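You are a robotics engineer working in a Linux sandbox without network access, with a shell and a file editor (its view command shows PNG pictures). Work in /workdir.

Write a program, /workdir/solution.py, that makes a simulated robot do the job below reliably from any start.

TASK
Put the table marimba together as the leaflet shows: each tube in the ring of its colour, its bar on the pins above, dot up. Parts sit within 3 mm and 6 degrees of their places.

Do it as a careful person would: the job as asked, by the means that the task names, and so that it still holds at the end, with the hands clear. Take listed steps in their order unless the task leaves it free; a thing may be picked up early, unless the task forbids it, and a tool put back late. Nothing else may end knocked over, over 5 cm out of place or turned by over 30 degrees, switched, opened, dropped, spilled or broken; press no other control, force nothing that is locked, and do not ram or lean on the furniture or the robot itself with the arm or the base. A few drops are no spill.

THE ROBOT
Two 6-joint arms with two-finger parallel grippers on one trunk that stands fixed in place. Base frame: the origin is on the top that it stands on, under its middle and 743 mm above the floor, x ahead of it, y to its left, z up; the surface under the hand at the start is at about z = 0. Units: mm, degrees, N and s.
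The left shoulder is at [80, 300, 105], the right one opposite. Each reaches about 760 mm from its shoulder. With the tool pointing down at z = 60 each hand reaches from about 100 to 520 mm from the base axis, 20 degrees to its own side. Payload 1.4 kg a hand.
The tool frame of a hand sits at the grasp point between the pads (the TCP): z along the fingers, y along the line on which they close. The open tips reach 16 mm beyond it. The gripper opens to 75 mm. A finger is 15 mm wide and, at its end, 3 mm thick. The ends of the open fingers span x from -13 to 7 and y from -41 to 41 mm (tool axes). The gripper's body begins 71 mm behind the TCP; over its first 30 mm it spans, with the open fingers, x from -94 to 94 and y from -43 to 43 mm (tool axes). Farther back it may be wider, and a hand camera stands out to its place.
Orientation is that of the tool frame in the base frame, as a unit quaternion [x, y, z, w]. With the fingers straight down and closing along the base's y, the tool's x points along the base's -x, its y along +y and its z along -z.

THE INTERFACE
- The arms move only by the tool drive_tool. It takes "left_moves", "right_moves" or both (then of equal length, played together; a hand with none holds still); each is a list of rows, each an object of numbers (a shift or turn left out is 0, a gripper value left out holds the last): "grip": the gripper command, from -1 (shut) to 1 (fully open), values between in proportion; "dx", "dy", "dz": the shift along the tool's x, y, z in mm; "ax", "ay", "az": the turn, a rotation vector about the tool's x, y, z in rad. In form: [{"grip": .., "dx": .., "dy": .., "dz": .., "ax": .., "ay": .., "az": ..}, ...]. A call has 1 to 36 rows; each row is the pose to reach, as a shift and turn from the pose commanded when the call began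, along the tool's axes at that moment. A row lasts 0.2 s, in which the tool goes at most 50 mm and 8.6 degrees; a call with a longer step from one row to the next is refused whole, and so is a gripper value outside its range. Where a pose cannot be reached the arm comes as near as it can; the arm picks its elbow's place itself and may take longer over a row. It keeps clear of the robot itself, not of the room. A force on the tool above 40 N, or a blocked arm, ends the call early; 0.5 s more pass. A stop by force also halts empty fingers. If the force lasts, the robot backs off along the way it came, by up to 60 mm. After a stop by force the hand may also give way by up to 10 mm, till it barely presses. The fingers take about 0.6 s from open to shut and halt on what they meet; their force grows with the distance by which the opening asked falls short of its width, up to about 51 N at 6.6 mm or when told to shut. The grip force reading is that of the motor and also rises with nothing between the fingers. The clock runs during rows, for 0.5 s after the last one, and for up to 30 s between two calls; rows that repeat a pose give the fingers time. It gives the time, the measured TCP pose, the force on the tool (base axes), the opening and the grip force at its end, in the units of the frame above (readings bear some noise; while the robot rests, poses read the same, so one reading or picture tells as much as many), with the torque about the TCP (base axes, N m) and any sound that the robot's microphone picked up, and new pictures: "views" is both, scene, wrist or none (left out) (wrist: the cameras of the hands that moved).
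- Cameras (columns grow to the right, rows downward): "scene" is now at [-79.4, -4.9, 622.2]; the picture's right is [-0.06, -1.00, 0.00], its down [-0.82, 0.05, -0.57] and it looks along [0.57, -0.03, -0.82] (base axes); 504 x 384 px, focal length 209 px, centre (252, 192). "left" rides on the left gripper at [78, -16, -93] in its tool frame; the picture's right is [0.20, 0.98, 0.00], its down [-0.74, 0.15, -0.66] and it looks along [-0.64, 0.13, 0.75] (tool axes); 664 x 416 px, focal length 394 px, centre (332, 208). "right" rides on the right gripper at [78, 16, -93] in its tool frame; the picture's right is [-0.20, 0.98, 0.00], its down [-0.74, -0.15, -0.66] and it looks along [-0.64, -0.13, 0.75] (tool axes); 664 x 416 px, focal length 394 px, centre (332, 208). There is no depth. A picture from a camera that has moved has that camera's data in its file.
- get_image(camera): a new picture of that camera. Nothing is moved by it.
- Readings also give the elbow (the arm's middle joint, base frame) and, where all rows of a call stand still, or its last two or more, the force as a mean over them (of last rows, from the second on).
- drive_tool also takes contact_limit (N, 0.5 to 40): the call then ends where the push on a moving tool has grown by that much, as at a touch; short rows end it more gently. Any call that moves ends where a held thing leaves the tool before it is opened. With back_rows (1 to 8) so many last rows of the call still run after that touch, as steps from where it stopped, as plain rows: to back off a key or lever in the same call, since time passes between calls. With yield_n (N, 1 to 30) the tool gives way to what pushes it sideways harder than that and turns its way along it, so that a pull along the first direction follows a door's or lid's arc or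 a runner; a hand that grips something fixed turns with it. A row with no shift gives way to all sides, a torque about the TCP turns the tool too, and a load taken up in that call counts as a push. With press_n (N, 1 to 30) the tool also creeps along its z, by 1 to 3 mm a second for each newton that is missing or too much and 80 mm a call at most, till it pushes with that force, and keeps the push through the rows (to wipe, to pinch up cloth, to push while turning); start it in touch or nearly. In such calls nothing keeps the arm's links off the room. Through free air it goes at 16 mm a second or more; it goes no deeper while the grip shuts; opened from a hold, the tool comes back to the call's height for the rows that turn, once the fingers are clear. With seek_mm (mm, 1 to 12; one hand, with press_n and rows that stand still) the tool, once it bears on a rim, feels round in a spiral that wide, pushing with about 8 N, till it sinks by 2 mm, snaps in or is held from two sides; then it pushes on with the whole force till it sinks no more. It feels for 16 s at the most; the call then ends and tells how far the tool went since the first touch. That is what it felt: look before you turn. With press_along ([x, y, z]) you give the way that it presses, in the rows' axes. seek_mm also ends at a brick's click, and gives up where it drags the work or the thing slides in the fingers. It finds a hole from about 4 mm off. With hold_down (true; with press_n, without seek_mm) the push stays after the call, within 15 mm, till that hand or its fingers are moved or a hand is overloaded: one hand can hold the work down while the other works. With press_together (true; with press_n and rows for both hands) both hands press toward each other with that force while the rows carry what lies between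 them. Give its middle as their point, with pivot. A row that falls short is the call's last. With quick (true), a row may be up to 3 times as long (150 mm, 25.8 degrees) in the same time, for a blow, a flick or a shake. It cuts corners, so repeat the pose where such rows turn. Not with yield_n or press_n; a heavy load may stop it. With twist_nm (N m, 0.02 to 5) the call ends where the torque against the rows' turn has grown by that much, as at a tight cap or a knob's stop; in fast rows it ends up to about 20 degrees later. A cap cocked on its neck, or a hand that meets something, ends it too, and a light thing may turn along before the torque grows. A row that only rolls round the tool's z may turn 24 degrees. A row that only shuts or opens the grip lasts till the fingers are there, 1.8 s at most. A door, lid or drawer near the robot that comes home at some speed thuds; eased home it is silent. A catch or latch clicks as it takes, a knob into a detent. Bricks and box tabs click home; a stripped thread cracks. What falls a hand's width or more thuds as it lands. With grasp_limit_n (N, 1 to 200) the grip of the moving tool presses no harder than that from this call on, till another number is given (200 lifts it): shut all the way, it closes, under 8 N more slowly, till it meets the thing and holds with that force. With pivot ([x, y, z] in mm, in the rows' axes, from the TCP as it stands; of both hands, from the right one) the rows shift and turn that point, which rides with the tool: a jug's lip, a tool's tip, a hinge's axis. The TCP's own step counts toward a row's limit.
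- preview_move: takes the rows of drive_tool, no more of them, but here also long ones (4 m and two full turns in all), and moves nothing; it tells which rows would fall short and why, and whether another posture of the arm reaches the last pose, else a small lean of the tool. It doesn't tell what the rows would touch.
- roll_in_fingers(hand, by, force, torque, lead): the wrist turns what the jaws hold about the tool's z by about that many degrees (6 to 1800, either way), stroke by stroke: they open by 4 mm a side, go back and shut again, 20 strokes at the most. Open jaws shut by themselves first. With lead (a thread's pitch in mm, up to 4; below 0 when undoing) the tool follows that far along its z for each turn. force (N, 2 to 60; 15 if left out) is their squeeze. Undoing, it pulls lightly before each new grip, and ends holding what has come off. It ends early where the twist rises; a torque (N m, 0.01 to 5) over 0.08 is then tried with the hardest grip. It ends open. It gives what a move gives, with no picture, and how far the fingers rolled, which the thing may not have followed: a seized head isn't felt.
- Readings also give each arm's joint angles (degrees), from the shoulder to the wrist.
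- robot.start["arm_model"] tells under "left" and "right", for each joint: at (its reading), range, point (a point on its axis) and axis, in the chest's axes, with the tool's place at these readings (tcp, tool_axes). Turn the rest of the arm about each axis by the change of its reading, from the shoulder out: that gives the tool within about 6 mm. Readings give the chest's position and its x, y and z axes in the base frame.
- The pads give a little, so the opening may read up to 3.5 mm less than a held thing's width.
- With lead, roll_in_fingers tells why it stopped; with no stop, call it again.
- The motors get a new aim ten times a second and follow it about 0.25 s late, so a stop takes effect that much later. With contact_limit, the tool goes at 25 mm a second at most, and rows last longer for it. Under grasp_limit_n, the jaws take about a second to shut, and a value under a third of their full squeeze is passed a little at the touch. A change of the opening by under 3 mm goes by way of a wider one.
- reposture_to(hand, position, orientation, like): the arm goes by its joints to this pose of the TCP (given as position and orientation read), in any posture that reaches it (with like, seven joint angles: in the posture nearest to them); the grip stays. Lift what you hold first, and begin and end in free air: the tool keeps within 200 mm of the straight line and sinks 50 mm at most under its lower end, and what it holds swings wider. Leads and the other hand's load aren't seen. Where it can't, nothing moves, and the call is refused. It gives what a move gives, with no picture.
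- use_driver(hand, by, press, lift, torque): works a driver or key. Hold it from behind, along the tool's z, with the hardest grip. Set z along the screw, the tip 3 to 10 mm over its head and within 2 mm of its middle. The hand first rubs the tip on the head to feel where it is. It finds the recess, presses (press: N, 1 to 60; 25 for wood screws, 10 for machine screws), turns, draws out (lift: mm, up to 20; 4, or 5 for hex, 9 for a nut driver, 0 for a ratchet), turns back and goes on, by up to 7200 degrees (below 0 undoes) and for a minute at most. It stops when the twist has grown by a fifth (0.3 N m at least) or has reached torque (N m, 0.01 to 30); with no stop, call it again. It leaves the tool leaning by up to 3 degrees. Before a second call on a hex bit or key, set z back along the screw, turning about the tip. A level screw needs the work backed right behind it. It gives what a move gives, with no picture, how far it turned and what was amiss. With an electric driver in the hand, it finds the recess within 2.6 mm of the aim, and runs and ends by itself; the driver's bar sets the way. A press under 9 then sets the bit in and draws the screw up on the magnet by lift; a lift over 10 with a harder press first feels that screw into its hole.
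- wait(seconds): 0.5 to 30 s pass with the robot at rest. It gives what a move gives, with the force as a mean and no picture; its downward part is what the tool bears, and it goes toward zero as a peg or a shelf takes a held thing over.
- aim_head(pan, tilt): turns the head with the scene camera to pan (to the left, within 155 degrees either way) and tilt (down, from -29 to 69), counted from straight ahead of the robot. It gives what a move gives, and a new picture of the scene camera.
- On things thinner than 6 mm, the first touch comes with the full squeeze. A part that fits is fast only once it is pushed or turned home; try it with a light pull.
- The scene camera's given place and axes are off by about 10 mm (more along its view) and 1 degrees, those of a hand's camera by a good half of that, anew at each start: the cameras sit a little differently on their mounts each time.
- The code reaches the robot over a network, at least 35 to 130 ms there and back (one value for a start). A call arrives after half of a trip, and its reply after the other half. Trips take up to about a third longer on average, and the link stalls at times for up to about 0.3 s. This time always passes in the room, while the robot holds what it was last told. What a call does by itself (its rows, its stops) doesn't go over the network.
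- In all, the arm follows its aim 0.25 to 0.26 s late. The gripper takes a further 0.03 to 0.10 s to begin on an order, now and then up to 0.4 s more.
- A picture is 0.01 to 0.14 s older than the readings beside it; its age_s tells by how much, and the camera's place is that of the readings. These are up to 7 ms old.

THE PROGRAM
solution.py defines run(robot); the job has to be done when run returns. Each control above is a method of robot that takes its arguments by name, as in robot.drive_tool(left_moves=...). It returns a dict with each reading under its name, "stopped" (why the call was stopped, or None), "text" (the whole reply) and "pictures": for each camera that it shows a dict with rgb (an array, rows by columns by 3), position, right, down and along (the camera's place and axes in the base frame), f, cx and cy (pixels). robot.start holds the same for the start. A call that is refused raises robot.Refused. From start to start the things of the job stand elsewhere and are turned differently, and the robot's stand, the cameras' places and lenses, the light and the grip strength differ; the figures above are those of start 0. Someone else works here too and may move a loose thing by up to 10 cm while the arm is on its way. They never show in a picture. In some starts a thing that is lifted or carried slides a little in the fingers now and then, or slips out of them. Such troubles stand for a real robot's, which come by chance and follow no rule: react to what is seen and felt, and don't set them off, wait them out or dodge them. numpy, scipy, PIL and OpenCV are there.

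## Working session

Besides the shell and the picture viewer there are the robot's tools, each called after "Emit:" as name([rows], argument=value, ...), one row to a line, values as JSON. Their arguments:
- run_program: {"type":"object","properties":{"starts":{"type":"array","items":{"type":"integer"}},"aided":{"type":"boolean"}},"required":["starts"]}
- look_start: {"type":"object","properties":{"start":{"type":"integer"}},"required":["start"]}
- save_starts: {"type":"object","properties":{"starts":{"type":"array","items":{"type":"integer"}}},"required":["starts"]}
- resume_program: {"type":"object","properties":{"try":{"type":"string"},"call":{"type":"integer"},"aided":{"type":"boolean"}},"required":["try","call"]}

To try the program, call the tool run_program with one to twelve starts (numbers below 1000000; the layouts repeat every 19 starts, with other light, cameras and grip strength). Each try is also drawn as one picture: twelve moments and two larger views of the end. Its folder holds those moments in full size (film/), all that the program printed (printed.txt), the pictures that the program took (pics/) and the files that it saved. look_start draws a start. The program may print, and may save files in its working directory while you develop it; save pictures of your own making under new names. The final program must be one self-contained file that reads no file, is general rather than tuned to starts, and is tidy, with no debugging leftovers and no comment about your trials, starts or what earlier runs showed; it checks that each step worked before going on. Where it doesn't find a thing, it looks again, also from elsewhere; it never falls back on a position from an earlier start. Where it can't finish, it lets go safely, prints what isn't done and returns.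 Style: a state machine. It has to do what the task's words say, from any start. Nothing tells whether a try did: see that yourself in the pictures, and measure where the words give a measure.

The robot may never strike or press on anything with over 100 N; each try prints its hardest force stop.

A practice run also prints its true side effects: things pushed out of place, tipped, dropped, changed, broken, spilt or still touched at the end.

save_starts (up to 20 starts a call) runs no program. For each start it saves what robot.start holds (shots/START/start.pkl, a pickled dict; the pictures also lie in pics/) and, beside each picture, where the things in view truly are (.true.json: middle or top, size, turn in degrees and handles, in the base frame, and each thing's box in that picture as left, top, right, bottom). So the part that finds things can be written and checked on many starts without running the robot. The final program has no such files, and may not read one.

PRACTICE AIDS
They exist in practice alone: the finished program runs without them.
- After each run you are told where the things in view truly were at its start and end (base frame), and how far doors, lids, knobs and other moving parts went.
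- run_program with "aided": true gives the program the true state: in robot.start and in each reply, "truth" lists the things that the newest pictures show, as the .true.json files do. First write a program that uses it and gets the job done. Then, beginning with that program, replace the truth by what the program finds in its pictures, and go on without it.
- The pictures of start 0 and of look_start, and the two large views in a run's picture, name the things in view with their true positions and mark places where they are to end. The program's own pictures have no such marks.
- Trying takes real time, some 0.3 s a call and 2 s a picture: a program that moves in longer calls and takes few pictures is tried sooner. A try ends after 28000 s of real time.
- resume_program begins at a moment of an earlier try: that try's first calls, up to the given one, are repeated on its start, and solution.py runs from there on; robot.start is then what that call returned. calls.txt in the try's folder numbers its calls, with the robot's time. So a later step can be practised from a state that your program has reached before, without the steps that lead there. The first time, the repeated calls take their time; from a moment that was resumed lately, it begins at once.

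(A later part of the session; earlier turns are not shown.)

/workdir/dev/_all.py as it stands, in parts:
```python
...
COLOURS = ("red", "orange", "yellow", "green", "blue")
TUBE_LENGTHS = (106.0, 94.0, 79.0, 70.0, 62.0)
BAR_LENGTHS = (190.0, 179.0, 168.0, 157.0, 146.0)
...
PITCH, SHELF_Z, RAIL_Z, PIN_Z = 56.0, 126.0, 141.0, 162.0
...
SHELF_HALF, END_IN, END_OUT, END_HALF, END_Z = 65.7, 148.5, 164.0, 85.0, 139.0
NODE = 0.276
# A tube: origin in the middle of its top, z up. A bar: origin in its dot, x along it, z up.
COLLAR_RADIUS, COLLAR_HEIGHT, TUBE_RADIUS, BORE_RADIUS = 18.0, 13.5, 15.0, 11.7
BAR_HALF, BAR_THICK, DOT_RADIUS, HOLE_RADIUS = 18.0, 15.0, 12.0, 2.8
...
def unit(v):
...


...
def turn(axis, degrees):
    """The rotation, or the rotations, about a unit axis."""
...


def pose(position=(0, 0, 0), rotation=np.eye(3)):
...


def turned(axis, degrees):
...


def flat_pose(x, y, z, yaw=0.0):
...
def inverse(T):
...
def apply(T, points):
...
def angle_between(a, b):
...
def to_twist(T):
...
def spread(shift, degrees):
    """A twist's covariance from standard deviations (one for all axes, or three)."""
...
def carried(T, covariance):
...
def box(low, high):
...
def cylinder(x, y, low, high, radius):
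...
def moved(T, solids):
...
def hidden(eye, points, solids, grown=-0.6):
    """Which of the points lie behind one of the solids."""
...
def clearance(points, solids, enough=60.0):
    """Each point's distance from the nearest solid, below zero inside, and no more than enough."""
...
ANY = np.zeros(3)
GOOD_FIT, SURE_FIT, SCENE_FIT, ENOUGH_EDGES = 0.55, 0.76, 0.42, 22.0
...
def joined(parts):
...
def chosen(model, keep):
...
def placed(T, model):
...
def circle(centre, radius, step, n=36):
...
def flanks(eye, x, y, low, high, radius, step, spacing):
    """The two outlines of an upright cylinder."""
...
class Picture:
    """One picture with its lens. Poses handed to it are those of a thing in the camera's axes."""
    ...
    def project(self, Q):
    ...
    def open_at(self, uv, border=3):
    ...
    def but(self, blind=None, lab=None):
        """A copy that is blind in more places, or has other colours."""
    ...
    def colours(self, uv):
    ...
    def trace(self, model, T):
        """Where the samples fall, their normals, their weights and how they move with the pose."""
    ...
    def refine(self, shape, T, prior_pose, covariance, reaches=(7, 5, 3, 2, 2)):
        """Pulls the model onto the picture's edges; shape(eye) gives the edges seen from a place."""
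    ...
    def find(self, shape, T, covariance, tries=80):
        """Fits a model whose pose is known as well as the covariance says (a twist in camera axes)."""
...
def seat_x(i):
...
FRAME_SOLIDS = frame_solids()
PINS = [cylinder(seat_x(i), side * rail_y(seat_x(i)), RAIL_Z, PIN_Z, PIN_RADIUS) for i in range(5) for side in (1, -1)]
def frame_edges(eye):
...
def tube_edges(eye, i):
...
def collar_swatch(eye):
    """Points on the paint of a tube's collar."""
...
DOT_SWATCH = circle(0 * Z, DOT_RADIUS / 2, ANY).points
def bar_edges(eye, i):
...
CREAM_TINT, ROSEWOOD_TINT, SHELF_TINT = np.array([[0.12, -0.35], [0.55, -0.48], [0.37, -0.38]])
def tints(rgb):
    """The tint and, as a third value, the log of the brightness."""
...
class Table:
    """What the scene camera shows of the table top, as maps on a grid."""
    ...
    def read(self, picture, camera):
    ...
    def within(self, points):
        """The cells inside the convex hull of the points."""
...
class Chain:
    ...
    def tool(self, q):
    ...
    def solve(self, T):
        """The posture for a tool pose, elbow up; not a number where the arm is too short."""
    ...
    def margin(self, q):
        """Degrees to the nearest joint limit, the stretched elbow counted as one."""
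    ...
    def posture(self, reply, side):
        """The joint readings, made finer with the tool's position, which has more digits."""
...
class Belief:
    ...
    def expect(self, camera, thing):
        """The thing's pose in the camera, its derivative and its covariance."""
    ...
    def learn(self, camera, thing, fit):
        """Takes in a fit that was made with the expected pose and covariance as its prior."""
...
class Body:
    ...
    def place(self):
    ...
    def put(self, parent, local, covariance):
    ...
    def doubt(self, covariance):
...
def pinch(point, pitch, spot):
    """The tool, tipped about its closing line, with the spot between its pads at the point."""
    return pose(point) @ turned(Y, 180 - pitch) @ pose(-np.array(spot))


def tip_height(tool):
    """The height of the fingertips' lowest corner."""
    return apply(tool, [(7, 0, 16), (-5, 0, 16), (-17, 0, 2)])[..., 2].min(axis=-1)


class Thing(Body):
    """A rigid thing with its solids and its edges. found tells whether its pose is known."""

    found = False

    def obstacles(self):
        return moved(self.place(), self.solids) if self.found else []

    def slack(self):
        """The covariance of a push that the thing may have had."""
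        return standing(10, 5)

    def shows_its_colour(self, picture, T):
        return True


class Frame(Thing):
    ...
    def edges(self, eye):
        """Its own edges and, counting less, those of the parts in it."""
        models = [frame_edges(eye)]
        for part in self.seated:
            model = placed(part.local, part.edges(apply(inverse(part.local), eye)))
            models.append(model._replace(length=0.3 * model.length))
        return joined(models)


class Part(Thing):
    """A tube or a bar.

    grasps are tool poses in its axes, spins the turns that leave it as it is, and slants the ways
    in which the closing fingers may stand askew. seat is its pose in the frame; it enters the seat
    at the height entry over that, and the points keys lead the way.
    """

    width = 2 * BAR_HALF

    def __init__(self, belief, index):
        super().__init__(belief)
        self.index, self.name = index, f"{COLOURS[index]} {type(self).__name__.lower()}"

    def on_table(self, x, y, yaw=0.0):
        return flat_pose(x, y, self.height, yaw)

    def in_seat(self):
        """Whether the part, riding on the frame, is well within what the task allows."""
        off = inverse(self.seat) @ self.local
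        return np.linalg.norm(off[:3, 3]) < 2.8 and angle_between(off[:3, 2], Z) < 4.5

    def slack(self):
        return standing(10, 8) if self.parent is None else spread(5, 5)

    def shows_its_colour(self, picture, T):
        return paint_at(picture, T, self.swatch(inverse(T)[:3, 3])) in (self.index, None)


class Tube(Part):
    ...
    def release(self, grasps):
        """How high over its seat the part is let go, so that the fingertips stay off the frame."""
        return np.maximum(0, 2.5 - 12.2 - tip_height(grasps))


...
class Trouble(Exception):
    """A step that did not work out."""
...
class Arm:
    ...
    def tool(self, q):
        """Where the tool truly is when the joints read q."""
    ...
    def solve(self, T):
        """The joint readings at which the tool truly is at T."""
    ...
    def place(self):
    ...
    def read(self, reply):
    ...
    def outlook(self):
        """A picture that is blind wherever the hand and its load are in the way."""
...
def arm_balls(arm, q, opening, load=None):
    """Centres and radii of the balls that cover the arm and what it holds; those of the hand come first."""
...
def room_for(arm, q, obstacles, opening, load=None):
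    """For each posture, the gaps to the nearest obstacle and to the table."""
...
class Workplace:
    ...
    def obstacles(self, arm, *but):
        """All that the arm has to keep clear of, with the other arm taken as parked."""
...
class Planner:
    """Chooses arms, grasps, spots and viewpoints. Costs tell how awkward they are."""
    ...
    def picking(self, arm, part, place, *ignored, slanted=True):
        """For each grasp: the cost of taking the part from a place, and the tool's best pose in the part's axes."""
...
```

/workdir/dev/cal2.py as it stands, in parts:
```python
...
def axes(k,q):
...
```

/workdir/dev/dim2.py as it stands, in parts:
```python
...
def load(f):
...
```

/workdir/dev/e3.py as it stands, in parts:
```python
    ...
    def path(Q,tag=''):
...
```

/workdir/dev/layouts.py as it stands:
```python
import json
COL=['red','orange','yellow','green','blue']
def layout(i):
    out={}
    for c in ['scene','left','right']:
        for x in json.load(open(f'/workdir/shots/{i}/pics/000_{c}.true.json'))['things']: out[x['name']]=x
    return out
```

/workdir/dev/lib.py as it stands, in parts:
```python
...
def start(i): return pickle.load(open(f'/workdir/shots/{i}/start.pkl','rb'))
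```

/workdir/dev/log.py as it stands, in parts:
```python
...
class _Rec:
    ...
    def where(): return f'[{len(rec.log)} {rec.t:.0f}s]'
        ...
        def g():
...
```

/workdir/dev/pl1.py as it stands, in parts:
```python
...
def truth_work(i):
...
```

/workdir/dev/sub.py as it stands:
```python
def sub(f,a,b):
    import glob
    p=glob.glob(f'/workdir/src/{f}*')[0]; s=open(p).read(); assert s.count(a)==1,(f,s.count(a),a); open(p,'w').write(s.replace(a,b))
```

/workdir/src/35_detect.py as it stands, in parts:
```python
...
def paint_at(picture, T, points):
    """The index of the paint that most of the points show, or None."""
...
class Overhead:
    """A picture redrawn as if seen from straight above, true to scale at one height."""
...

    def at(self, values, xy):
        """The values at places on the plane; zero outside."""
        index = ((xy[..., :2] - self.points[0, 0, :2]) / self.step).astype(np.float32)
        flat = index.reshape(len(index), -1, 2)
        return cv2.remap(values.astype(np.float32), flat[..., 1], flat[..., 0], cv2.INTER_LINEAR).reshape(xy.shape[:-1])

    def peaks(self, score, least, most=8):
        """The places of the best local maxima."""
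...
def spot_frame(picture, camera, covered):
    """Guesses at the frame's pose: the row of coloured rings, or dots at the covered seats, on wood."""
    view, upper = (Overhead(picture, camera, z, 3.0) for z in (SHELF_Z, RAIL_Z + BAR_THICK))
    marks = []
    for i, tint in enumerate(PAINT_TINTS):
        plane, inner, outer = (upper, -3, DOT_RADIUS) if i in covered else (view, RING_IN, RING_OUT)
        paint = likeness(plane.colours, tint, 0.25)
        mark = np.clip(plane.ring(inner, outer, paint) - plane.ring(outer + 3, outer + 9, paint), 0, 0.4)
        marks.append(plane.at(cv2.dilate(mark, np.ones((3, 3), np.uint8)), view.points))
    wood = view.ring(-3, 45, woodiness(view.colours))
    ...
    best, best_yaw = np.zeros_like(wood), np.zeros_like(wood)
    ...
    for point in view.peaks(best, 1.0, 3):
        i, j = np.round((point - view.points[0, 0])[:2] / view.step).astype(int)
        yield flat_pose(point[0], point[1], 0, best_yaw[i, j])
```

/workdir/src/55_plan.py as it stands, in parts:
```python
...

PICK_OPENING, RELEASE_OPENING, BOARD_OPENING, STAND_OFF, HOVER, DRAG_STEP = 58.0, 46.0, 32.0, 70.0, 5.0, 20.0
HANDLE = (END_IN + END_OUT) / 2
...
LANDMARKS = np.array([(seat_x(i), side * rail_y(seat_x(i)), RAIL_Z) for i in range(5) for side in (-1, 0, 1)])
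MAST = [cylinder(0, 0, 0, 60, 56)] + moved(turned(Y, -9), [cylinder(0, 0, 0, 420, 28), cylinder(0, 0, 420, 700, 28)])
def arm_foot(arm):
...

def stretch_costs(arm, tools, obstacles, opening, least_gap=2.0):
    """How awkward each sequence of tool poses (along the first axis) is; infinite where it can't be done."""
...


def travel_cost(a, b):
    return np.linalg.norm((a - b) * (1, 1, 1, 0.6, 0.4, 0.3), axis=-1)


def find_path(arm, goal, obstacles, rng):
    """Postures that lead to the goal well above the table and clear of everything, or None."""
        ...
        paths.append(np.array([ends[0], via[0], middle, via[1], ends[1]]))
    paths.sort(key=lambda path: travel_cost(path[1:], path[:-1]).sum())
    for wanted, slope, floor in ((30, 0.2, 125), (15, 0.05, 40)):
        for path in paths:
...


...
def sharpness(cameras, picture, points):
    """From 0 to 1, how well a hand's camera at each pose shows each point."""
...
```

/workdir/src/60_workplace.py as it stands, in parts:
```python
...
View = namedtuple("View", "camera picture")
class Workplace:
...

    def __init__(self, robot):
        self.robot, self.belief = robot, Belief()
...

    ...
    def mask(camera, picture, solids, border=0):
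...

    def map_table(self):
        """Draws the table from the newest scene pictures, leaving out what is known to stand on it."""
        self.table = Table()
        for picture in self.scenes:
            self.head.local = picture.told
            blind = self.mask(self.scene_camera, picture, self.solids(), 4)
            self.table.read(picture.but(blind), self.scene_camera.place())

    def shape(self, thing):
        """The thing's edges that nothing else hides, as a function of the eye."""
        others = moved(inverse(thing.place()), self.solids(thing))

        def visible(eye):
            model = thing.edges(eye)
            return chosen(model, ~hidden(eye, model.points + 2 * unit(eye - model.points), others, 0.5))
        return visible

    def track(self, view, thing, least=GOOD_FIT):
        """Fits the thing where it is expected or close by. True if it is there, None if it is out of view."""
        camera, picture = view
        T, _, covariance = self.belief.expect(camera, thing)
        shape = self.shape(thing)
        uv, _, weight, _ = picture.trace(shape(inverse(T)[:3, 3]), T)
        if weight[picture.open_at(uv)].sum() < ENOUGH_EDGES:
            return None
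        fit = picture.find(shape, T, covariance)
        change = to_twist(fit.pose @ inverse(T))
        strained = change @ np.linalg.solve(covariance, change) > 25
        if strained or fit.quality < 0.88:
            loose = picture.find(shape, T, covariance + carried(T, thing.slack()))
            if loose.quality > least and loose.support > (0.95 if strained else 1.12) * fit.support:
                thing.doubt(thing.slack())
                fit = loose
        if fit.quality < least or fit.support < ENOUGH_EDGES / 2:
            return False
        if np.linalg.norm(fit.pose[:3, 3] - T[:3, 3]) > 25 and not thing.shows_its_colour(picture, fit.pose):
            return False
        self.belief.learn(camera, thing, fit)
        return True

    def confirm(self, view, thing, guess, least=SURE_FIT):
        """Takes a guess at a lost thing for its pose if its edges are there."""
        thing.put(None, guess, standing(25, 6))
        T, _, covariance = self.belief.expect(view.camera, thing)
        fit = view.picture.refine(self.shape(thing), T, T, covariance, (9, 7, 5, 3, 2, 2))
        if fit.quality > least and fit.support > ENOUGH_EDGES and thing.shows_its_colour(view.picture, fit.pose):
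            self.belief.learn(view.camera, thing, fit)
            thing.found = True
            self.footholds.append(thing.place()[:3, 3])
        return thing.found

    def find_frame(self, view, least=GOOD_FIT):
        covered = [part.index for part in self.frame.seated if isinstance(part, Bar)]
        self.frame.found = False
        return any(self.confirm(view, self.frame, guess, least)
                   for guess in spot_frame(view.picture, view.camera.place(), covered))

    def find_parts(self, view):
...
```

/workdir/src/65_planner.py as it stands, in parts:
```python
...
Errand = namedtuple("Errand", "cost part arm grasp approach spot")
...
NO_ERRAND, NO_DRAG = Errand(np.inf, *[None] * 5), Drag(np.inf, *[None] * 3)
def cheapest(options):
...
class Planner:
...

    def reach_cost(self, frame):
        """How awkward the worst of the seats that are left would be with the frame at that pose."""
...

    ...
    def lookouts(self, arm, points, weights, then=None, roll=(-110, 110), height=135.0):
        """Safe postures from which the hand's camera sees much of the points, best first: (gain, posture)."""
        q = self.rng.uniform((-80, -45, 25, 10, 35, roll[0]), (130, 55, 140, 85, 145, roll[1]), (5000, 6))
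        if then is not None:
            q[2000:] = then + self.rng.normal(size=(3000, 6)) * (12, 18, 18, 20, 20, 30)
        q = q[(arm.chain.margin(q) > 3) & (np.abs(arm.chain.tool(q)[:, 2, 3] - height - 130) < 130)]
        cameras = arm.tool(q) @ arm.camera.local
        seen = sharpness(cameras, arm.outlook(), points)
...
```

View /workdir/view/a.png

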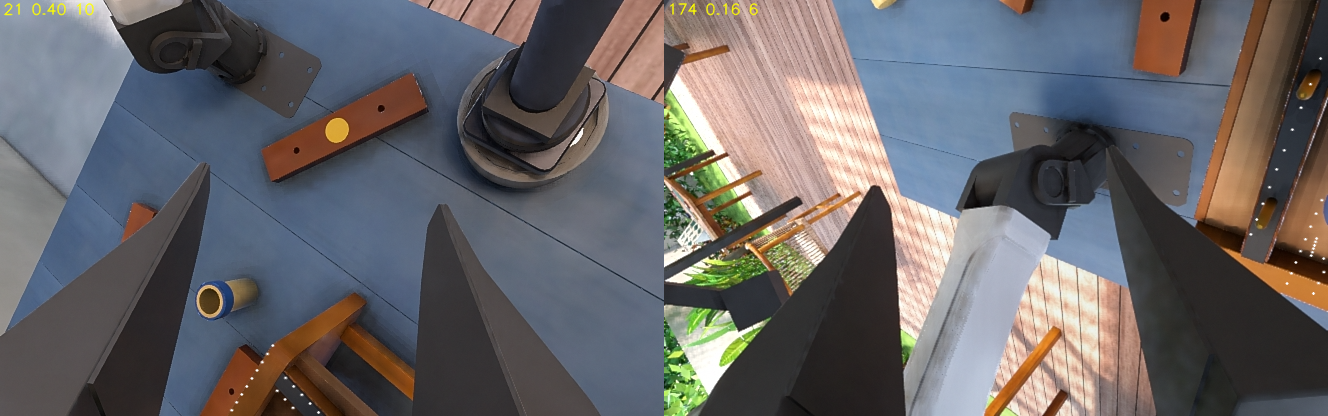

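```bash
cat /tmp/bash_jobs.1000/15b057f88cd4/stdout | tail; nproc; uptime; env | grep -i thread
```

```text
Not in place: yellow tube, green tube, blue tube, red bar, orange bar, yellow bar, green bar, blue bar
69 {'name': 'yellow-collared tube', 'centre': [251.0, 565.0, 17.0], 'size': [36.0, 36.0, 79.0], 'yaw': -71.0, 'tilt': 87, 'foot_top_z': [-9.0, 43.0]}
Not in place: blue tube, red bar, orange bar, yellow bar, green bar, blue bar
84 {'name': 'blue-collared tube', 'centre': [306.0, -445.0, 17.0], 'size': [36.0, 36.0, 62.0], 'yaw': 175.0, 'tilt': 86, 'foot_top_z': [-7.0, 41.0]}
45
2
 18:42:36 up  2:47,  0 users,  load average: 1.15, 1.14, 1.08
```

View /workdir/view/a.png

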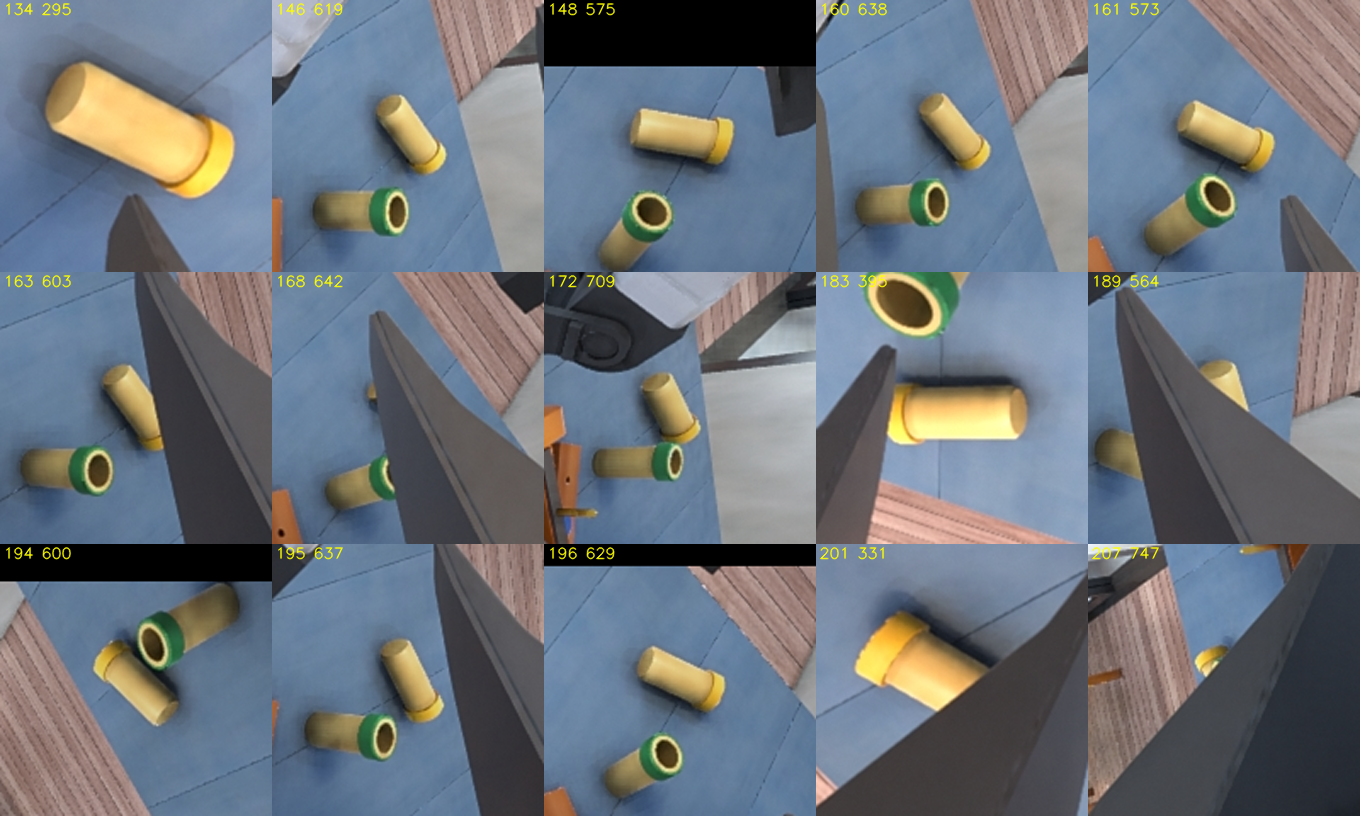

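```bash
cd /workdir/dev && python - <<'EOF'
from sub import sub
sub('30','''FINGER_BALLS = np.array([[4.5, 1.5, 13.5, 2.5], [-3, 1.5, 13.5, 2.5], [3, 2.5, 2, 4], [-12, 2.5, 1, 4], [2, 4, -12, 5],
                         [-25, 4, -14, 5], [-1, 9, -32, 9], [-42, 6, -35, 7], [-5, 15, -58, 14],
                         [-35, 13, -58, 13], [-65, 9, -52, 11], [-90, 7, -56, 10]])
HAND_BALLS = np.array([[x, y, -80, 20] for x in (-78, -44, -8) for y in (-26, 26)]
                      + [[-44, 0, -110, 32], [-44, 0, -150, 34], [15, -5, -108, 10], [50, -10, -105, 10],
                         [86, -17, -101, 22]], float)''','''FINGER_BALLS = np.array([[4.5, 1.5, 13.5, 2.5], [-3, 1.5, 13.5, 2.5], [3, 2.5, 2, 4], [-12, 2.5, 1, 4], [2, 4, -12, 5],
                         [-25, 4, -14, 5], [-1, 9, -32, 9], [-42, 8, -35, 9], [0, 20, -57, 11], [-30, 15, -55, 14],
                         [-62, 15, -54, 14], [-91, 6, -57, 9], [-91, 22, -57, 9]])
HAND_BALLS = np.array([[x, y, -80, 20] for x in (-78, -44, -8) for y in (-26, 26)]
                      + [[-44, 0, -110, 32], [-44, 0, -150, 34], [-78, 0, -107, 21], [10, -5, -116, 11],
                         [48, -10, -109, 11], [86, -17, -101, 22]], float)''')
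sub('30','''    parts.append(flanks(eye, 0, 0, 2.5 - COLLAR_HEIGHT, -2.5, COLLAR_RADIUS, ANY, 2))
''','''    parts.append(flanks(eye, 0, 0, 2.5 - COLLAR_HEIGHT, -2.5, COLLAR_RADIUS, ANY, 2))
    if eye[2] < -0.3 * length:
        foot = circle((0.5 - length) * Z, TUBE_RADIUS - 2.5, ANY)
        parts.append(chosen(foot, (foot.outward @ unit(eye)) * (eye[2] + length) > 0))
''')
sub('35','CREAM_TINT, ROSEWOOD_TINT, SHELF_TINT = np.array([[0.12, -0.35], [0.55, -0.48], [0.37, -0.38]])','CREAM_TINT, ROSEWOOD_TINT = np.array([[0.12, -0.35], [0.55, -0.48]])')
EOF
cat > c1.py <<'EOF'
from lib import *
D=pickle.load(open('lying.pkl','rb'))
for o in D[::4]:
    p=Picture(o['shot']); Q=apply(inverse(o['cam']),o['truth'][o['name']]['centre']); u=p.project(Q).astype(int)
    if Q[2]>30 and p.open_at(u*1.,10) and not o['blind'][u[1],u[0]]: print(o['name'][:3],tints(p.rgb[u[1]-2:u[1]+3,u[0]-2:u[0]+3]).mean(axis=(0,1)),end='; ')
EOF
python c1.py; cat > pl2.py <<'EOF'
from pl1 import *
w=truth_work(12); P=Planner(w); p=w.parts[7]
for lean,yaw,pm,al in ((6,12,40,60),(12,12,40,60),(6,24,40,60),(6,36,40,60),(12,24,40,72),(6,12,50,72),(12,36,45,72)):
    S=list(itertools.product((0,-yaw,yaw),(0,-lean,lean))); p.slants=np.array([pose(abs(l)/3*Z,turn(Z,y)@turn(X,l)) for y,l in S]); p.slant_costs=np.zeros(9)
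    ways=np.array(list(itertools.product(np.arange(-25,pm+1,5.),np.arange(-al,al+1,12.))))
    p.grasps=np.array([pinch((a,0,2.5-BAR_THICK-tip_height(pinch(0*Z,q,0*Z))),q,0*Z) for q,a in ways])
    print(lean,yaw,pm,al,[(np.isfinite(c).sum(),c.min().round(1),ways[c.argmin()]) for c in (P.picking(a,p,p.place())[0] for a in w.arms)])
a=w.arms[0]; at=p.place()@p.spins[:,None]@p.grasps; q=a.solve(at); ok=a.chain.margin(q)>2; print(ok.sum()); g,h=room_for(a,q[ok],w.obstacles(a,p),50); i=np.argsort(-g)[:3]; print(g[i],h[i],q[ok][i])
c,r=arm_balls(a,q[ok][i[0]],50); g=clearance(c,w.obstacles(a,p))-r; print(g.argmin(),len(g),c[g.argmin()])
EOF
python pl2.py
```

```text
yel [ 0.17 -0.51  4.99]; blu [ 0.07 -0.23  5.11]; blu [ 0.08 -0.24  4.97]; blu [ 0.13 -0.29  5.35]; blu [ 0.18 -0.37  5.08]; blu [ 0.1  -0.25  5.18]; blu [ 0.09 -0.27  5.11]; 6 12 40 60 [(np.int64(1), np.float64(3.3), array([ 35., -36.])), (np.int64(0), np.float64(inf), array([-25., -60.]))]
12 12 40 60 [(np.int64(3), np.float64(3.0), array([ 35., -12.])), (np.int64(49), np.float64(0.2), array([-25., -24.]))]
6 24 40 60 [(np.int64(14), np.float64(1.2), array([-20.,  48.])), (np.int64(23), np.float64(0.4), array([40., 12.]))]
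6 36 40 60 [(np.int64(0), np.float64(inf), array([-25., -60.])), (np.int64(31), np.float64(0.2), array([35., 12.]))]
12 24 40 72 [(np.int64(17), np.float64(1.2), array([-25.,  24.])), (np.int64(66), np.float64(0.2), array([ 30., -48.]))]
6 12 50 72 [(np.int64(1), np.float64(3.3), array([ 35., -36.])), (np.int64(0), np.float64(inf), array([-25., -72.]))]
12 36 45 72 [(np.int64(17), np.float64(1.4), array([-20.,  48.])), (np.int64(75), np.float64(0.1), array([30., 12.]))]
42
[9.7  9.35 7.45] [3.54 3.54 3.52] [[ 22.8   45.81  71.73  28.28  58.74 -37.37]
 [ 23.8   47.79  68.28  29.25  59.31 -36.41]
 [ 23.9   48.81  64.    37.    62.41 -38.52]]
37 47 [485.59 144.99  29.37]
```

```bash
cd /workdir/src && cat > 47_things.py <<'EOF'


# ---------------------------------------------------------------- the things of the job

PICK_OPENING, RELEASE_OPENING, BOARD_OPENING = 50.0, 46.0, 32.0


def resting(T, shift, degrees):
    """The covariance, in its own axes, of a thing that rests on the table in the pose T."""
    return carried(pose(rotation=T[:3, :3].T), spread((shift, shift, 0.3), (0.05, 0.05, degrees)))


def pinch(point, pitch, spot):
    """The tool, tipped about its closing line, with the spot between its pads at the point."""
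    return pose(point) @ turned(Y, 180 - pitch) @ pose(-np.array(spot))


def tip_height(tool):
    """The height of the fingertips' lowest corner."""
    return apply(tool, [(7, 0, 16), (-5, 0, 16), (-17, 0, 2)])[..., 2].min(axis=-1)


class Thing(Body):
    """A rigid thing with its solids and its edges. found tells whether its pose is known."""

    found, last_seen = False, None

    def lose(self):
        if self.found:
            self.found, self.last_seen = False, self.place()

    def obstacles(self):
        return moved(self.place(), self.solids) if self.found else []

    def slack(self):
        """The covariance of a push that the thing may have had."""
        return resting(self.place(), 10, 7) if self.parent is None else spread(5, 5)

    def shows_its_colour(self, picture, T):
        return True


class Frame(Thing):
    name, solids = "frame", FRAME_SOLIDS + PINS

    def __init__(self, belief):
        super().__init__(belief)
        self.seated = []

    def obstacles(self):
        """While the frame is lost, all the room where it may be counts."""
        if self.found or self.last_seen is None:
            return super().obstacles()
        return moved(self.last_seen, [box((-END_OUT - 100, -END_HALF - 100, 0), (END_OUT + 100, END_HALF + 100, PIN_Z))])

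    def edges(self, eye):
        """Its own edges and, counting less, those of the parts in it."""
        models = [frame_edges(eye)]
        for part in self.seated:
            model = placed(part.local, part.edges(apply(inverse(part.local), eye)))
            models.append(model._replace(length=0.3 * model.length))
        return joined(models)


class Part(Thing):
    """A tube or a bar.

    rests are its poses on the table, the proper one first. grasps are tool poses in its axes, spins
    the turns that leave it as it is, and slants the ways in which the closing fingers may stand
    askew, each with a cost. seat is its pose in the frame; it enters the seat at the height entry
    over that, and the points keys lead the way.
    """

    width = 2 * BAR_HALF

    def __init__(self, belief, index):
        super().__init__(belief)
        self.index, self.name = index, f"{COLOURS[index]} {type(self).__name__.lower()}"

    def upright(self):
        return self.place()[2, 2] > 0.9

    def in_seat(self):
        """Whether the part, riding on the frame, is well within what the task allows."""
        off = inverse(self.seat) @ self.local
        return np.linalg.norm(off[:3, 3]) < 2.8 and angle_between(off[:3, 2], Z) < 4.5

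    def shows_its_colour(self, picture, T):
        return paint_at(picture, T, self.swatch(inverse(T)[:3, 3])) in (self.index, None)


class Tube(Part):
    spins, slants = turned(Z, np.arange(0, 360, 10.0)), [(np.eye(4), 0)]
    grasps = np.array([pinch(-COLLAR_HEIGHT / 2 * Z, pitch, (-2, 0, 5)) for pitch in np.arange(-115, 116, 5.0)])
    grasp_costs = np.zeros(len(grasps))
    swatch = staticmethod(collar_swatch)

    def __init__(self, belief, index):
        super().__init__(belief, index)
        length = TUBE_LENGTHS[index]
        slope = np.degrees((COLLAR_RADIUS - TUBE_RADIUS) / (length - 15))
        self.rests = np.array([pose(length * Z), pose((length / 2, 0, COLLAR_RADIUS + 0.6)) @ turned(Y, 90 - slope)])
        self.seat = pose((seat_x(index), 0, SHELF_Z + COLLAR_RISE))
        self.entry, self.keys = length - COLLAR_RISE, np.array([-length * Z])
        self.solids = [cylinder(0, 0, -COLLAR_HEIGHT, 0, COLLAR_RADIUS), cylinder(0, 0, -length, 0, TUBE_RADIUS)]
        self.balls = np.array([[0, 0, -z, TUBE_RADIUS] for z in np.linspace(8, length - TUBE_RADIUS, 5)])

    def edges(self, eye):
        return tube_edges(eye, self.index)

    def opening(self, approach):
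        return PICK_OPENING

    def release(self, grasps):
        """How high over its seat the part is let go, so that the fingertips stay off the frame."""
        return np.maximum(0, 2.5 - COLLAR_RISE - tip_height(grasps))

    def fallen(self, picture, camera):
        """Guesses at its pose if it lies on its side."""
        length = TUBE_LENGTHS[self.index]
        for strip in spot_strips(picture, camera, TUBE_RADIUS, length - COLLAR_HEIGHT, 2 * TUBE_RADIUS):
            for way in (0, 180):
                T = strip @ flat_pose(0, 0, 0, way) @ pose(COLLAR_HEIGHT / 2 * X) @ self.rests[1]
                seen = inverse(camera) @ T
                if paint_at(picture, seen, collar_swatch(inverse(seen)[:3, 3])) == self.index:
                    yield T


class Bar(Part):
    spins = turned(Z, np.array([0.0, 180.0]))
    slants = [(pose(abs(lean) / 3 * Z, turn(Z, yaw) @ turn(X, lean)), abs(yaw) / 4 + abs(lean) / 3) for yaw, lean in
              [(0, 0), (0, 6), (0, -6), (12, 0), (-12, 0), (0, 11), (0, -11), (12, 6), (12, -6), (-12, 6), (-12, -6),
               (24, 0), (-24, 0), (24, 6), (24, -6), (-24, 6), (-24, -6)]]
    ways = np.array(list(itertools.product(np.arange(-25, 41, 5.0), np.arange(-60, 61, 12.0))))
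    grasps = np.array([pinch((along, 0, 2.5 - BAR_THICK - tip_height(pinch(0 * Z, pitch, 0 * Z))), pitch, 0 * Z)
                       for pitch, along in ways])
    grasp_costs = ((ways[:, 1] + 4) / 20) ** 2
    rests = np.array([pose(BAR_THICK * Z)])

    def __init__(self, belief, index):
        super().__init__(belief, index)
        half = BAR_LENGTHS[index] / 2
        self.seat = flat_pose(seat_x(index), 0, RAIL_Z + BAR_THICK, 90)
        self.entry = PIN_Z - RAIL_Z
        self.keys = np.array([(side * NODE * 2 * half, 0, -BAR_THICK) for side in (1, -1)])
        self.solids = [box((-half, -BAR_HALF, -BAR_THICK), (half, BAR_HALF, 0))]
        self.balls = np.array([[x, y, -7.5, 7.5] for x in np.linspace(7 - half, half - 7, 7) for y in (-11, 11)])

    def edges(self, eye):
        return bar_edges(eye, self.index)

    def swatch(self, eye):
        return DOT_SWATCH

    def opening(self, approach):
        return PICK_OPENING + 22 * abs(approach[0, 1])

    def release(self, grasps):
        return np.zeros(np.shape(grasps)[:-2])

    def fallen(self, picture, camera):
        return []
EOF
cat >> 35_detect.py <<'EOF'


def spot_strips(picture, camera, z, length, width):
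    """Poses on the table, x along the strip, at which something of that size stands out from the table's blue."""
    view = Overhead(picture, camera, z, 3.0)
    wood = (np.clip((view.colours[..., 0] - view.colours[..., 1]) / 0.3, -0.5, 0.5) * view.seen).astype(np.float32)
    span = view.step * np.arange(-int(length / 6) - 6, int(length / 6) + 7)
    grid = np.dstack(np.meshgrid(span, span, indexing="ij"))
    yaws, scores = np.arange(0, 180, 6.0), []
    for yaw in yaws:
        along, across = np.moveaxis(np.abs(grid @ turn(Z, yaw)[:2, :2]) - (length / 2, width / 2), -1, 0)
        inside, beside = (along < 0) & (across < 0), (along < 0) & (np.abs(across - 10) < 6)
        kernel = inside / inside.sum() - beside / beside.sum()
        scores.append(cv2.filter2D(wood, -1, kernel, borderType=cv2.BORDER_CONSTANT))
    best, best_yaw = np.max(scores, axis=0), yaws[np.argmax(scores, axis=0)]
    for point in view.peaks(best, 0.55, 6):
        yield flat_pose(point[0], point[1], 0, best_yaw[view.cell(point)])
EOF
cd ../dev; python - <<'EOF'
from sub import sub
sub('10','COLLAR_RADIUS, COLLAR_HEIGHT, TUBE_RADIUS, BORE_RADIUS = 18.0, 13.5, 15.0, 11.7','COLLAR_RADIUS, COLLAR_HEIGHT, COLLAR_RISE, TUBE_RADIUS, BORE_RADIUS = 18.0, 13.5, 12.2, 15.0, 11.7')
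sub('35','''        i, j = np.round((point - view.points[0, 0])[:2] / view.step).astype(int)
        yield flat_pose(point[0], point[1], 0, best_yaw[i, j])''','''        yield flat_pose(point[0], point[1], 0, best_yaw[view.cell(point)])''')
sub('35','''    def at(self, values, xy):''','''    def cell(self, point):
        return tuple(np.round((point - self.points[0, 0])[:2] / self.step).astype(int))

    def at(self, values, xy):''')
sub('55','PICK_OPENING, RELEASE_OPENING, BOARD_OPENING, STAND_OFF, HOVER, DRAG_STEP = 58.0, 46.0, 32.0, 70.0, 5.0, 20.0','STAND_OFF, HOVER, DRAG_STEP = 70.0, 5.0, 20.0')
s=open('../src/55_plan.py').read(); a=s.index('def stretch_costs'); b=s.index('def travel_cost')
s=s[:a]+'''def tilt_of(tool):
    return angle_between(tool[..., :3, 2], -Z)


def stretch_costs(arm, tools, obstacles, opening, least_gap=4.0):
    """How awkward each sequence of tool poses (along the first axis) is; infinite where it can't be done."""
    costs = np.full(tools.shape[1:-2], np.inf)
    index = np.flatnonzero((tilt_of(tools[0]) < 67) & (np.abs(tools[0, ..., 2, 1]) < 0.25))
    tools = tools.reshape(len(tools), -1, 4, 4)[:, index]
    q = arm.solve(tools)
    margin = arm.chain.margin(q).min(axis=0)
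    index, tools, q, margin = index[margin > 2], tools[:, margin > 2], q[:, margin > 2], margin[margin > 2]
    awkward = (tilt_of(tools[0]) / 27) ** 2 + 4 * np.clip(1 - margin / 10, 0, 1) ** 2
    if obstacles is not None and len(index):
        gap, height = (v.min(axis=0) for v in room_for(arm, q, obstacles, opening))
        crowding = 4 * np.clip(1 - gap / 25, 0, 1) ** 2 + ((q[0, :, 4] - 90) / 50) ** 2
        awkward += np.where((gap > least_gap) & (height > 0), crowding, np.inf)
    costs.flat[index] = awkward
    return costs


'''+s[b:]
s=s.replace('''    paths.sort(key=lambda path: travel_cost(path[1:], path[:-1]).sum())
''','''    paths.sort(key=lambda path: travel_cost(path[1:], path[:-1]).sum() + sway(arm, path).max())
''').replace('''def find_path(''','''def sway(arm, q):
    """Degrees by which the load would lean in each posture."""
    return angle_between((arm.tool(q) @ arm.load.local)[..., :3, 2], Z) if arm.load else np.zeros(len(q))


def find_path(''')
open('../src/55_plan.py','w').write(s)

s=open('../src/60_workplace.py').read(); a=s.index('    def map_table'); b=s.index('    def shape')
s=s[:a]+'''    def map_table(self):
        """Draws the table anew from the newest scene pictures."""
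        self.table = Table()
        for picture in self.scenes:
            self.head.local = picture.told
            self.add_to_map(View(self.scene_camera, picture))

    def add_to_map(self, view):
        """Enters what a view shows of the table, leaving out what is known to stand on it."""
        self.table.read(view.picture.but(self.mask(*view, self.solids(), 4)), view.camera.place())

    def prospects(self):
        """For each cell of the table's grid, how likely a lost part is to be there."""
        table, grid = self.table, self.table.GRID
        top = table.within(np.r_[grid[table.room(~table.bare) > 25], self.footholds]) | ~table.seen
        near = np.any([np.linalg.norm(grid - arm.chain.foot, axis=-1) < 640 for arm in self.arms], axis=0)
        fixed = MAST + self.fences + [solid for arm in self.arms for solid in arm_foot(arm)]
        free = (clearance(grid + 30 * Z, fixed + self.solids()) > 10) & (grid[..., 0] > -20)
        likely = np.where(table.seen, np.where(table.bare, 0.004, np.where(table.wooden, 1.0, 0.2)), 0.05)
        haunts = [np.exp(-0.5 * (np.linalg.norm((grid - part.last_seen[:3, 3])[..., :2], axis=-1) / 130) ** 2)
                  for part in self.parts if not part.found and part.last_seen is not None]
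        return cv2.blur(likely * (top & near & free) * (1 + 20 * sum(haunts)), (3, 3))

'''+s[b:]
a=s.index('    def track'); 
s=s[:a]+'''    def track(self, view, thing, least=GOOD_FIT):
        """Fits the thing where it is expected or close by. True if it is there, None if too little shows to tell."""
        camera, picture = view
        T, _, covariance = self.belief.expect(camera, thing)
        shape = self.shape(thing)
        uv, _, weight, _ = picture.trace(shape(inverse(T)[:3, 3]), T)
        shown = picture.open_at(uv) & (weight > 0)
        if weight[shown].sum() < ENOUGH_EDGES:
            return None
        telling = shown.sum() > 0.3 * len(thing.edges(inverse(T)[:3, 3]).points)
        fit = picture.find(shape, T, covariance)
        change = to_twist(fit.pose @ inverse(T))
        strained = change @ np.linalg.solve(covariance, change) > 25
        if telling and (strained or fit.quality < 0.88):
            loose = picture.find(shape, T, covariance + carried(T, thing.slack()))
            if loose.quality > least + 0.1 and loose.support > (0.95 if strained else 1.12) * fit.support:
                if np.linalg.norm(loose.pose[:3, 3] - T[:3, 3]) > 25 and not thing.shows_its_colour(picture, loose.pose):
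                    return False
                thing.doubt(thing.slack())
                fit, strained = loose, False
        if strained or fit.quality < least or fit.support < ENOUGH_EDGES / 2:
            return False if telling else None
        self.belief.learn(camera, thing, fit)
        return True

    def confirm(self, view, thing, guess, least=SURE_FIT, parent=None):
        """Takes a guess at a lost thing for its pose if its edges are there."""
        before = thing.parent, thing.local
        thing.put(parent, guess, resting(guess, 25, 6) if parent is None else spread(4, 4))
        T, _, covariance = self.belief.expect(view.camera, thing)
        fit = view.picture.refine(self.shape(thing), T, T, covariance, (9, 7, 5, 3, 2, 2))
        if fit.quality > least and fit.support > ENOUGH_EDGES and thing.shows_its_colour(view.picture, fit.pose):
            self.belief.learn(view.camera, thing, fit)
            thing.found = True
            self.footholds.append(thing.place()[:3, 3])
        else:
            thing.parent, thing.local = before
        return thing.found

    def find_frame(self, view, least=GOOD_FIT):
        covered = [part.index for part in self.frame.seated if isinstance(part, Bar)]
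        self.frame.lose()
        return any(self.confirm(view, self.frame, guess, least)
                   for guess in spot_frame(view.picture, view.camera.place(), covered))

    def find_parts(self, view):
        """Looks for the lost parts wherever the picture shows no known thing, and in their seats."""
        camera, known = view.camera.place(), self.solids()
        picture = view.picture.but(self.mask(*view, known))
        for spot, kind in ((spot_tubes, Tube), (spot_bars, Bar)):
            lost = {part.index: part for part in self.parts if isinstance(part, kind) and not part.found}
            for index, guess in spot(picture, camera) if lost else ():
                if index in lost and not lost[index].found:
                    self.confirm(view, lost[index], guess)
        for part in self.parts:
            if not part.found and part.last_seen is not None:
                if not any(self.confirm(view, part, guess) for guess in part.fallen(picture, camera)):
                    self.confirm(view, part, part.seat, parent=self.frame)

    def scan(self, view):
        """Checks all that the picture shows, and looks in it for what is missing."""
        if self.track(view, self.frame) is False and not self.find_frame(view):
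            raise Trouble("the frame is not where it was")
        for part in self.loose():
            free = part.found and part.parent in (None, self.frame)
            if free and self.well_seen(view, part) and self.track(view, part) is False:
                part.lose()
        self.find_parts(view)

    def well_seen(self, view, part):
        eye, points = view.camera.place()[:3, 3], part.place()[None, :3, 3]
        return (sharpness(view.camera.place(), view.picture, points)[0] > 0.3
                and not hidden(eye, points, self.solids(part), 10)[0])
'''
open('../src/60_workplace.py','w').write(s)

s=open('../src/65_planner.py').read(); a=s.index('    def __init__'); b=s.index('    def reach_cost')
s=s[:a]+'''    HAND_POINTS = np.array([(0, 0, 0), (-90, 0, -70), (0, 60, -70)], float)

    def __init__(self, work):
        self.work, self.rng = work, np.random.default_rng(0)
        self.snags = []

    def picking(self, arm, part, place, *ignored, slanted=True):
        """For each grasp: the cost of taking the part from a place, and the tool's best pose in the part's axes."""
        obstacles = self.work.obstacles(arm, part, *ignored)
        best, approaches = np.full(len(part.grasps), np.inf), part.grasps.copy()
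        for slant, slant_cost in part.slants if slanted else part.slants[:1]:
            index = np.flatnonzero(best > slant_cost + 1)
            centres = pose(part.grasps[index, :3, 3])
            tools = part.spins[:, None] @ centres @ slant @ inverse(centres) @ part.grasps[index]
            at = place @ tools
            stretch = np.array([at, at @ pose(-STAND_OFF * Z), pose(30 * Z) @ at])
            costs = stretch_costs(arm, stretch, obstacles, part.opening(slant)) + slant_cost
            for snag in self.snags:
                apart = np.linalg.norm(apply(at, self.HAND_POINTS) - apply(snag, self.HAND_POINTS), axis=-1).max(axis=-1)
                costs += 8 * np.exp(-(apart / 35) ** 2)
            better = costs.min(axis=0) < best[index]
            best[index[better]] = costs.min(axis=0)[better]
            approaches[index[better]] = tools[costs.argmin(axis=0), np.arange(len(index))][better]
        return best, approaches

    def seating(self, arm, part, grasps, frame, rough=False):
        """For each grasp: the cost of seating the part, and its best spin."""
        at = frame @ part.seat @ part.spins[:, None] @ grasps
        stretch = np.array([pose((part.entry + HOVER) * Z) @ at, pose(part.release(grasps)[:, None] * Z) @ at])
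        obstacles = None
        if not rough:
            earlier = self.work.parts[:self.work.parts.index(part)]
            inside = [solid for other in earlier for solid in moved(other.seat, other.solids)] + Frame.solids
            obstacles = self.work.obstacles(arm, self.work.frame, part, *earlier) + moved(frame, inside)
        costs = stretch_costs(arm, stretch, obstacles, RELEASE_OPENING, -1.0) + (tilt_of(grasps) / 25) ** 2
        if not rough:
            lens = arm.outlook()
            Q = apply(inverse(stretch[0] @ arm.camera.local) @ frame, LANDMARKS)
            costs += 6 * np.exp(-(lens.open_at(lens.project(Q)) & (Q[..., 2] > 30)).sum(axis=-1) / 3)
        return costs.min(axis=0), part.spins[costs.argmin(axis=0)]

    def seat_costs(self, part, frame, rough=False):
        return np.array([self.seating(arm, part, part.grasps, frame, rough)[0] for arm in self.work.arms]) + part.grasp_costs

    def direct(self, part):
        """The errand that takes the part straight to its seat."""
        seats, options = self.seat_costs(part, self.work.frame.place()), [NO_ERRAND]
        for arm, seat in zip(self.work.arms, seats):
            costs, approaches = self.picking(arm, part, part.place())
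            g = (costs + seat).argmin()
            options.append(Errand(costs[g] + seat[g], part, arm, part.grasps[g], approaches[g], None))
        return cheapest(options)

    def free_spots(self, part, rests, avoid):
        """Poses for the part on bare table, always drawn in the same order, and how crowded each is."""
        work, table, rng = self.work, self.work.table, np.random.default_rng(0)
        room = table.room(table.seen & ~table.bare) * table.within(np.array(work.footholds))
        cells = rng.permutation(table.GRID.reshape(-1, 3))
        yaws, ways = rng.uniform(0, 360, len(cells)), rng.integers(len(rests), size=len(cells))
        index = np.flatnonzero(table.at(table.bare & (room > 35), cells))[:2000]
        spots = flat_pose(*cells[index].T, yaws[index]) @ rests[ways[index]]
        points = apply(spots, part.balls[:, :3])
        obstacles = MAST + work.fences + work.solids(part) + avoid + [s for arm in work.arms for s in arm_foot(arm)]
        gaps = (clearance(points, obstacles, 110.0) - part.balls[:, 3]).min(axis=1)
        free = (gaps > 30) & (table.at(room, points).min(axis=1) > 30)
        return spots[free], 3 * np.clip(1 - gaps[free] / 90, 0, 1)

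    def relay(self, part, frame, avoid):
        """The first errand on the easiest way, by spots on the table, to the seat in the frame at that pose."""
        arms, best = self.work.arms, NO_ERRAND
        picks = [self.picking(arm, part, part.place()) for arm in arms]
        first = np.array([costs for costs, _ in picks]) + part.grasp_costs / 2
        seats = self.seat_costs(part, frame)
        spots, crowding = self.free_spots(part, part.rests[:1] if part.upright() else part.rests, avoid)
        holds = []
        for n in range(1, min(len(spots), 240) + 1):
            if np.isinf(first.min()) or best.cost < 12 + n / 5:
                break
            holds.append([self.picking(arm, part, spots[n - 1], slanted=False)[0] for arm in arms])
            if n % 40 == 0 or n == len(spots):
                there = np.array(holds).reshape(n, -1)
                hops = np.array([(there + costs + np.tile(part.grasp_costs, 2) / 2).min(axis=1) for costs in there]) + 6
                onward = np.minimum((there + seats.ravel()).min(axis=1), 200) + crowding[:n]
                for _ in range(3):
                    onward = np.minimum(onward, (hops + onward).min(axis=1) + crowding[:n])
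                costs = first + np.array(holds) + onward[:, None, None]
                k, a, g = np.unravel_index(costs.argmin(), costs.shape)
                best = Errand(costs[k, a, g], part, arms[a], part.grasps[g], picks[a][1][g], spots[k])
        return best

    def make_room(self, part):
        """The errand that takes away a neighbour which keeps both hands from the part."""
        for other in sorted(self.work.loose(), key=lambda p: np.linalg.norm(p.place()[:2, 3] - part.place()[:2, 3]))[1:4]:
            if any(np.isfinite(self.picking(arm, part, part.place(), other)[0].min()) for arm in self.work.arms):
                return self.relay(other, self.work.frame.place(), [cylinder(*part.place()[:2, 3], 0, 100, 120)])
        return NO_ERRAND

    def setting_down(self, arm, spot):
        """The pose on the table for what the arm holds: the spot if that can be reached, else a free one."""
        part = arm.load
        spots, costs = (values[:80] for values in self.free_spots(part, part.rests, []))
        costs = costs + 10 * (spots[:, 2, 2] < 0.9)
        if spot is not None:
            spots, costs = np.r_[[spot], spots], np.r_[-20, costs]
        places = spots[:, None] @ part.spins
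        at = places @ inverse(part.local)
        stretch = np.array([at, at @ pose(-40 * Z), pose(30 * Z) @ at])
        costs = stretch_costs(arm, stretch, self.work.obstacles(arm), PICK_OPENING) + costs[:, None]
        if not np.isfinite(costs).any():
            raise Trouble(f"there is no place to put the {part.name} down")
        return places[np.unravel_index(costs.argmin(), costs.shape)]

'''+s[b:]
s=s.replace("q = self.rng.uniform((-80, -45,","q = self.rng.uniform((-115, -45,").replace("- height - 130) < 130)]\n","- height - 130) < 130) & (sway(arm, q) < 22)]\n")
open('../src/65_planner.py','w').write(s)
EOF
python -c "
from lib import *
print(start(0)['arm_model']['left']['range'])"
```

```text
[[-148.0, 173.0], [-88.0, 118.0], [0.0, 0.0], [2.0, 175.0], [-88.0, 88.0], [2.0, 178.0], [-118.0, 118.0]]
```

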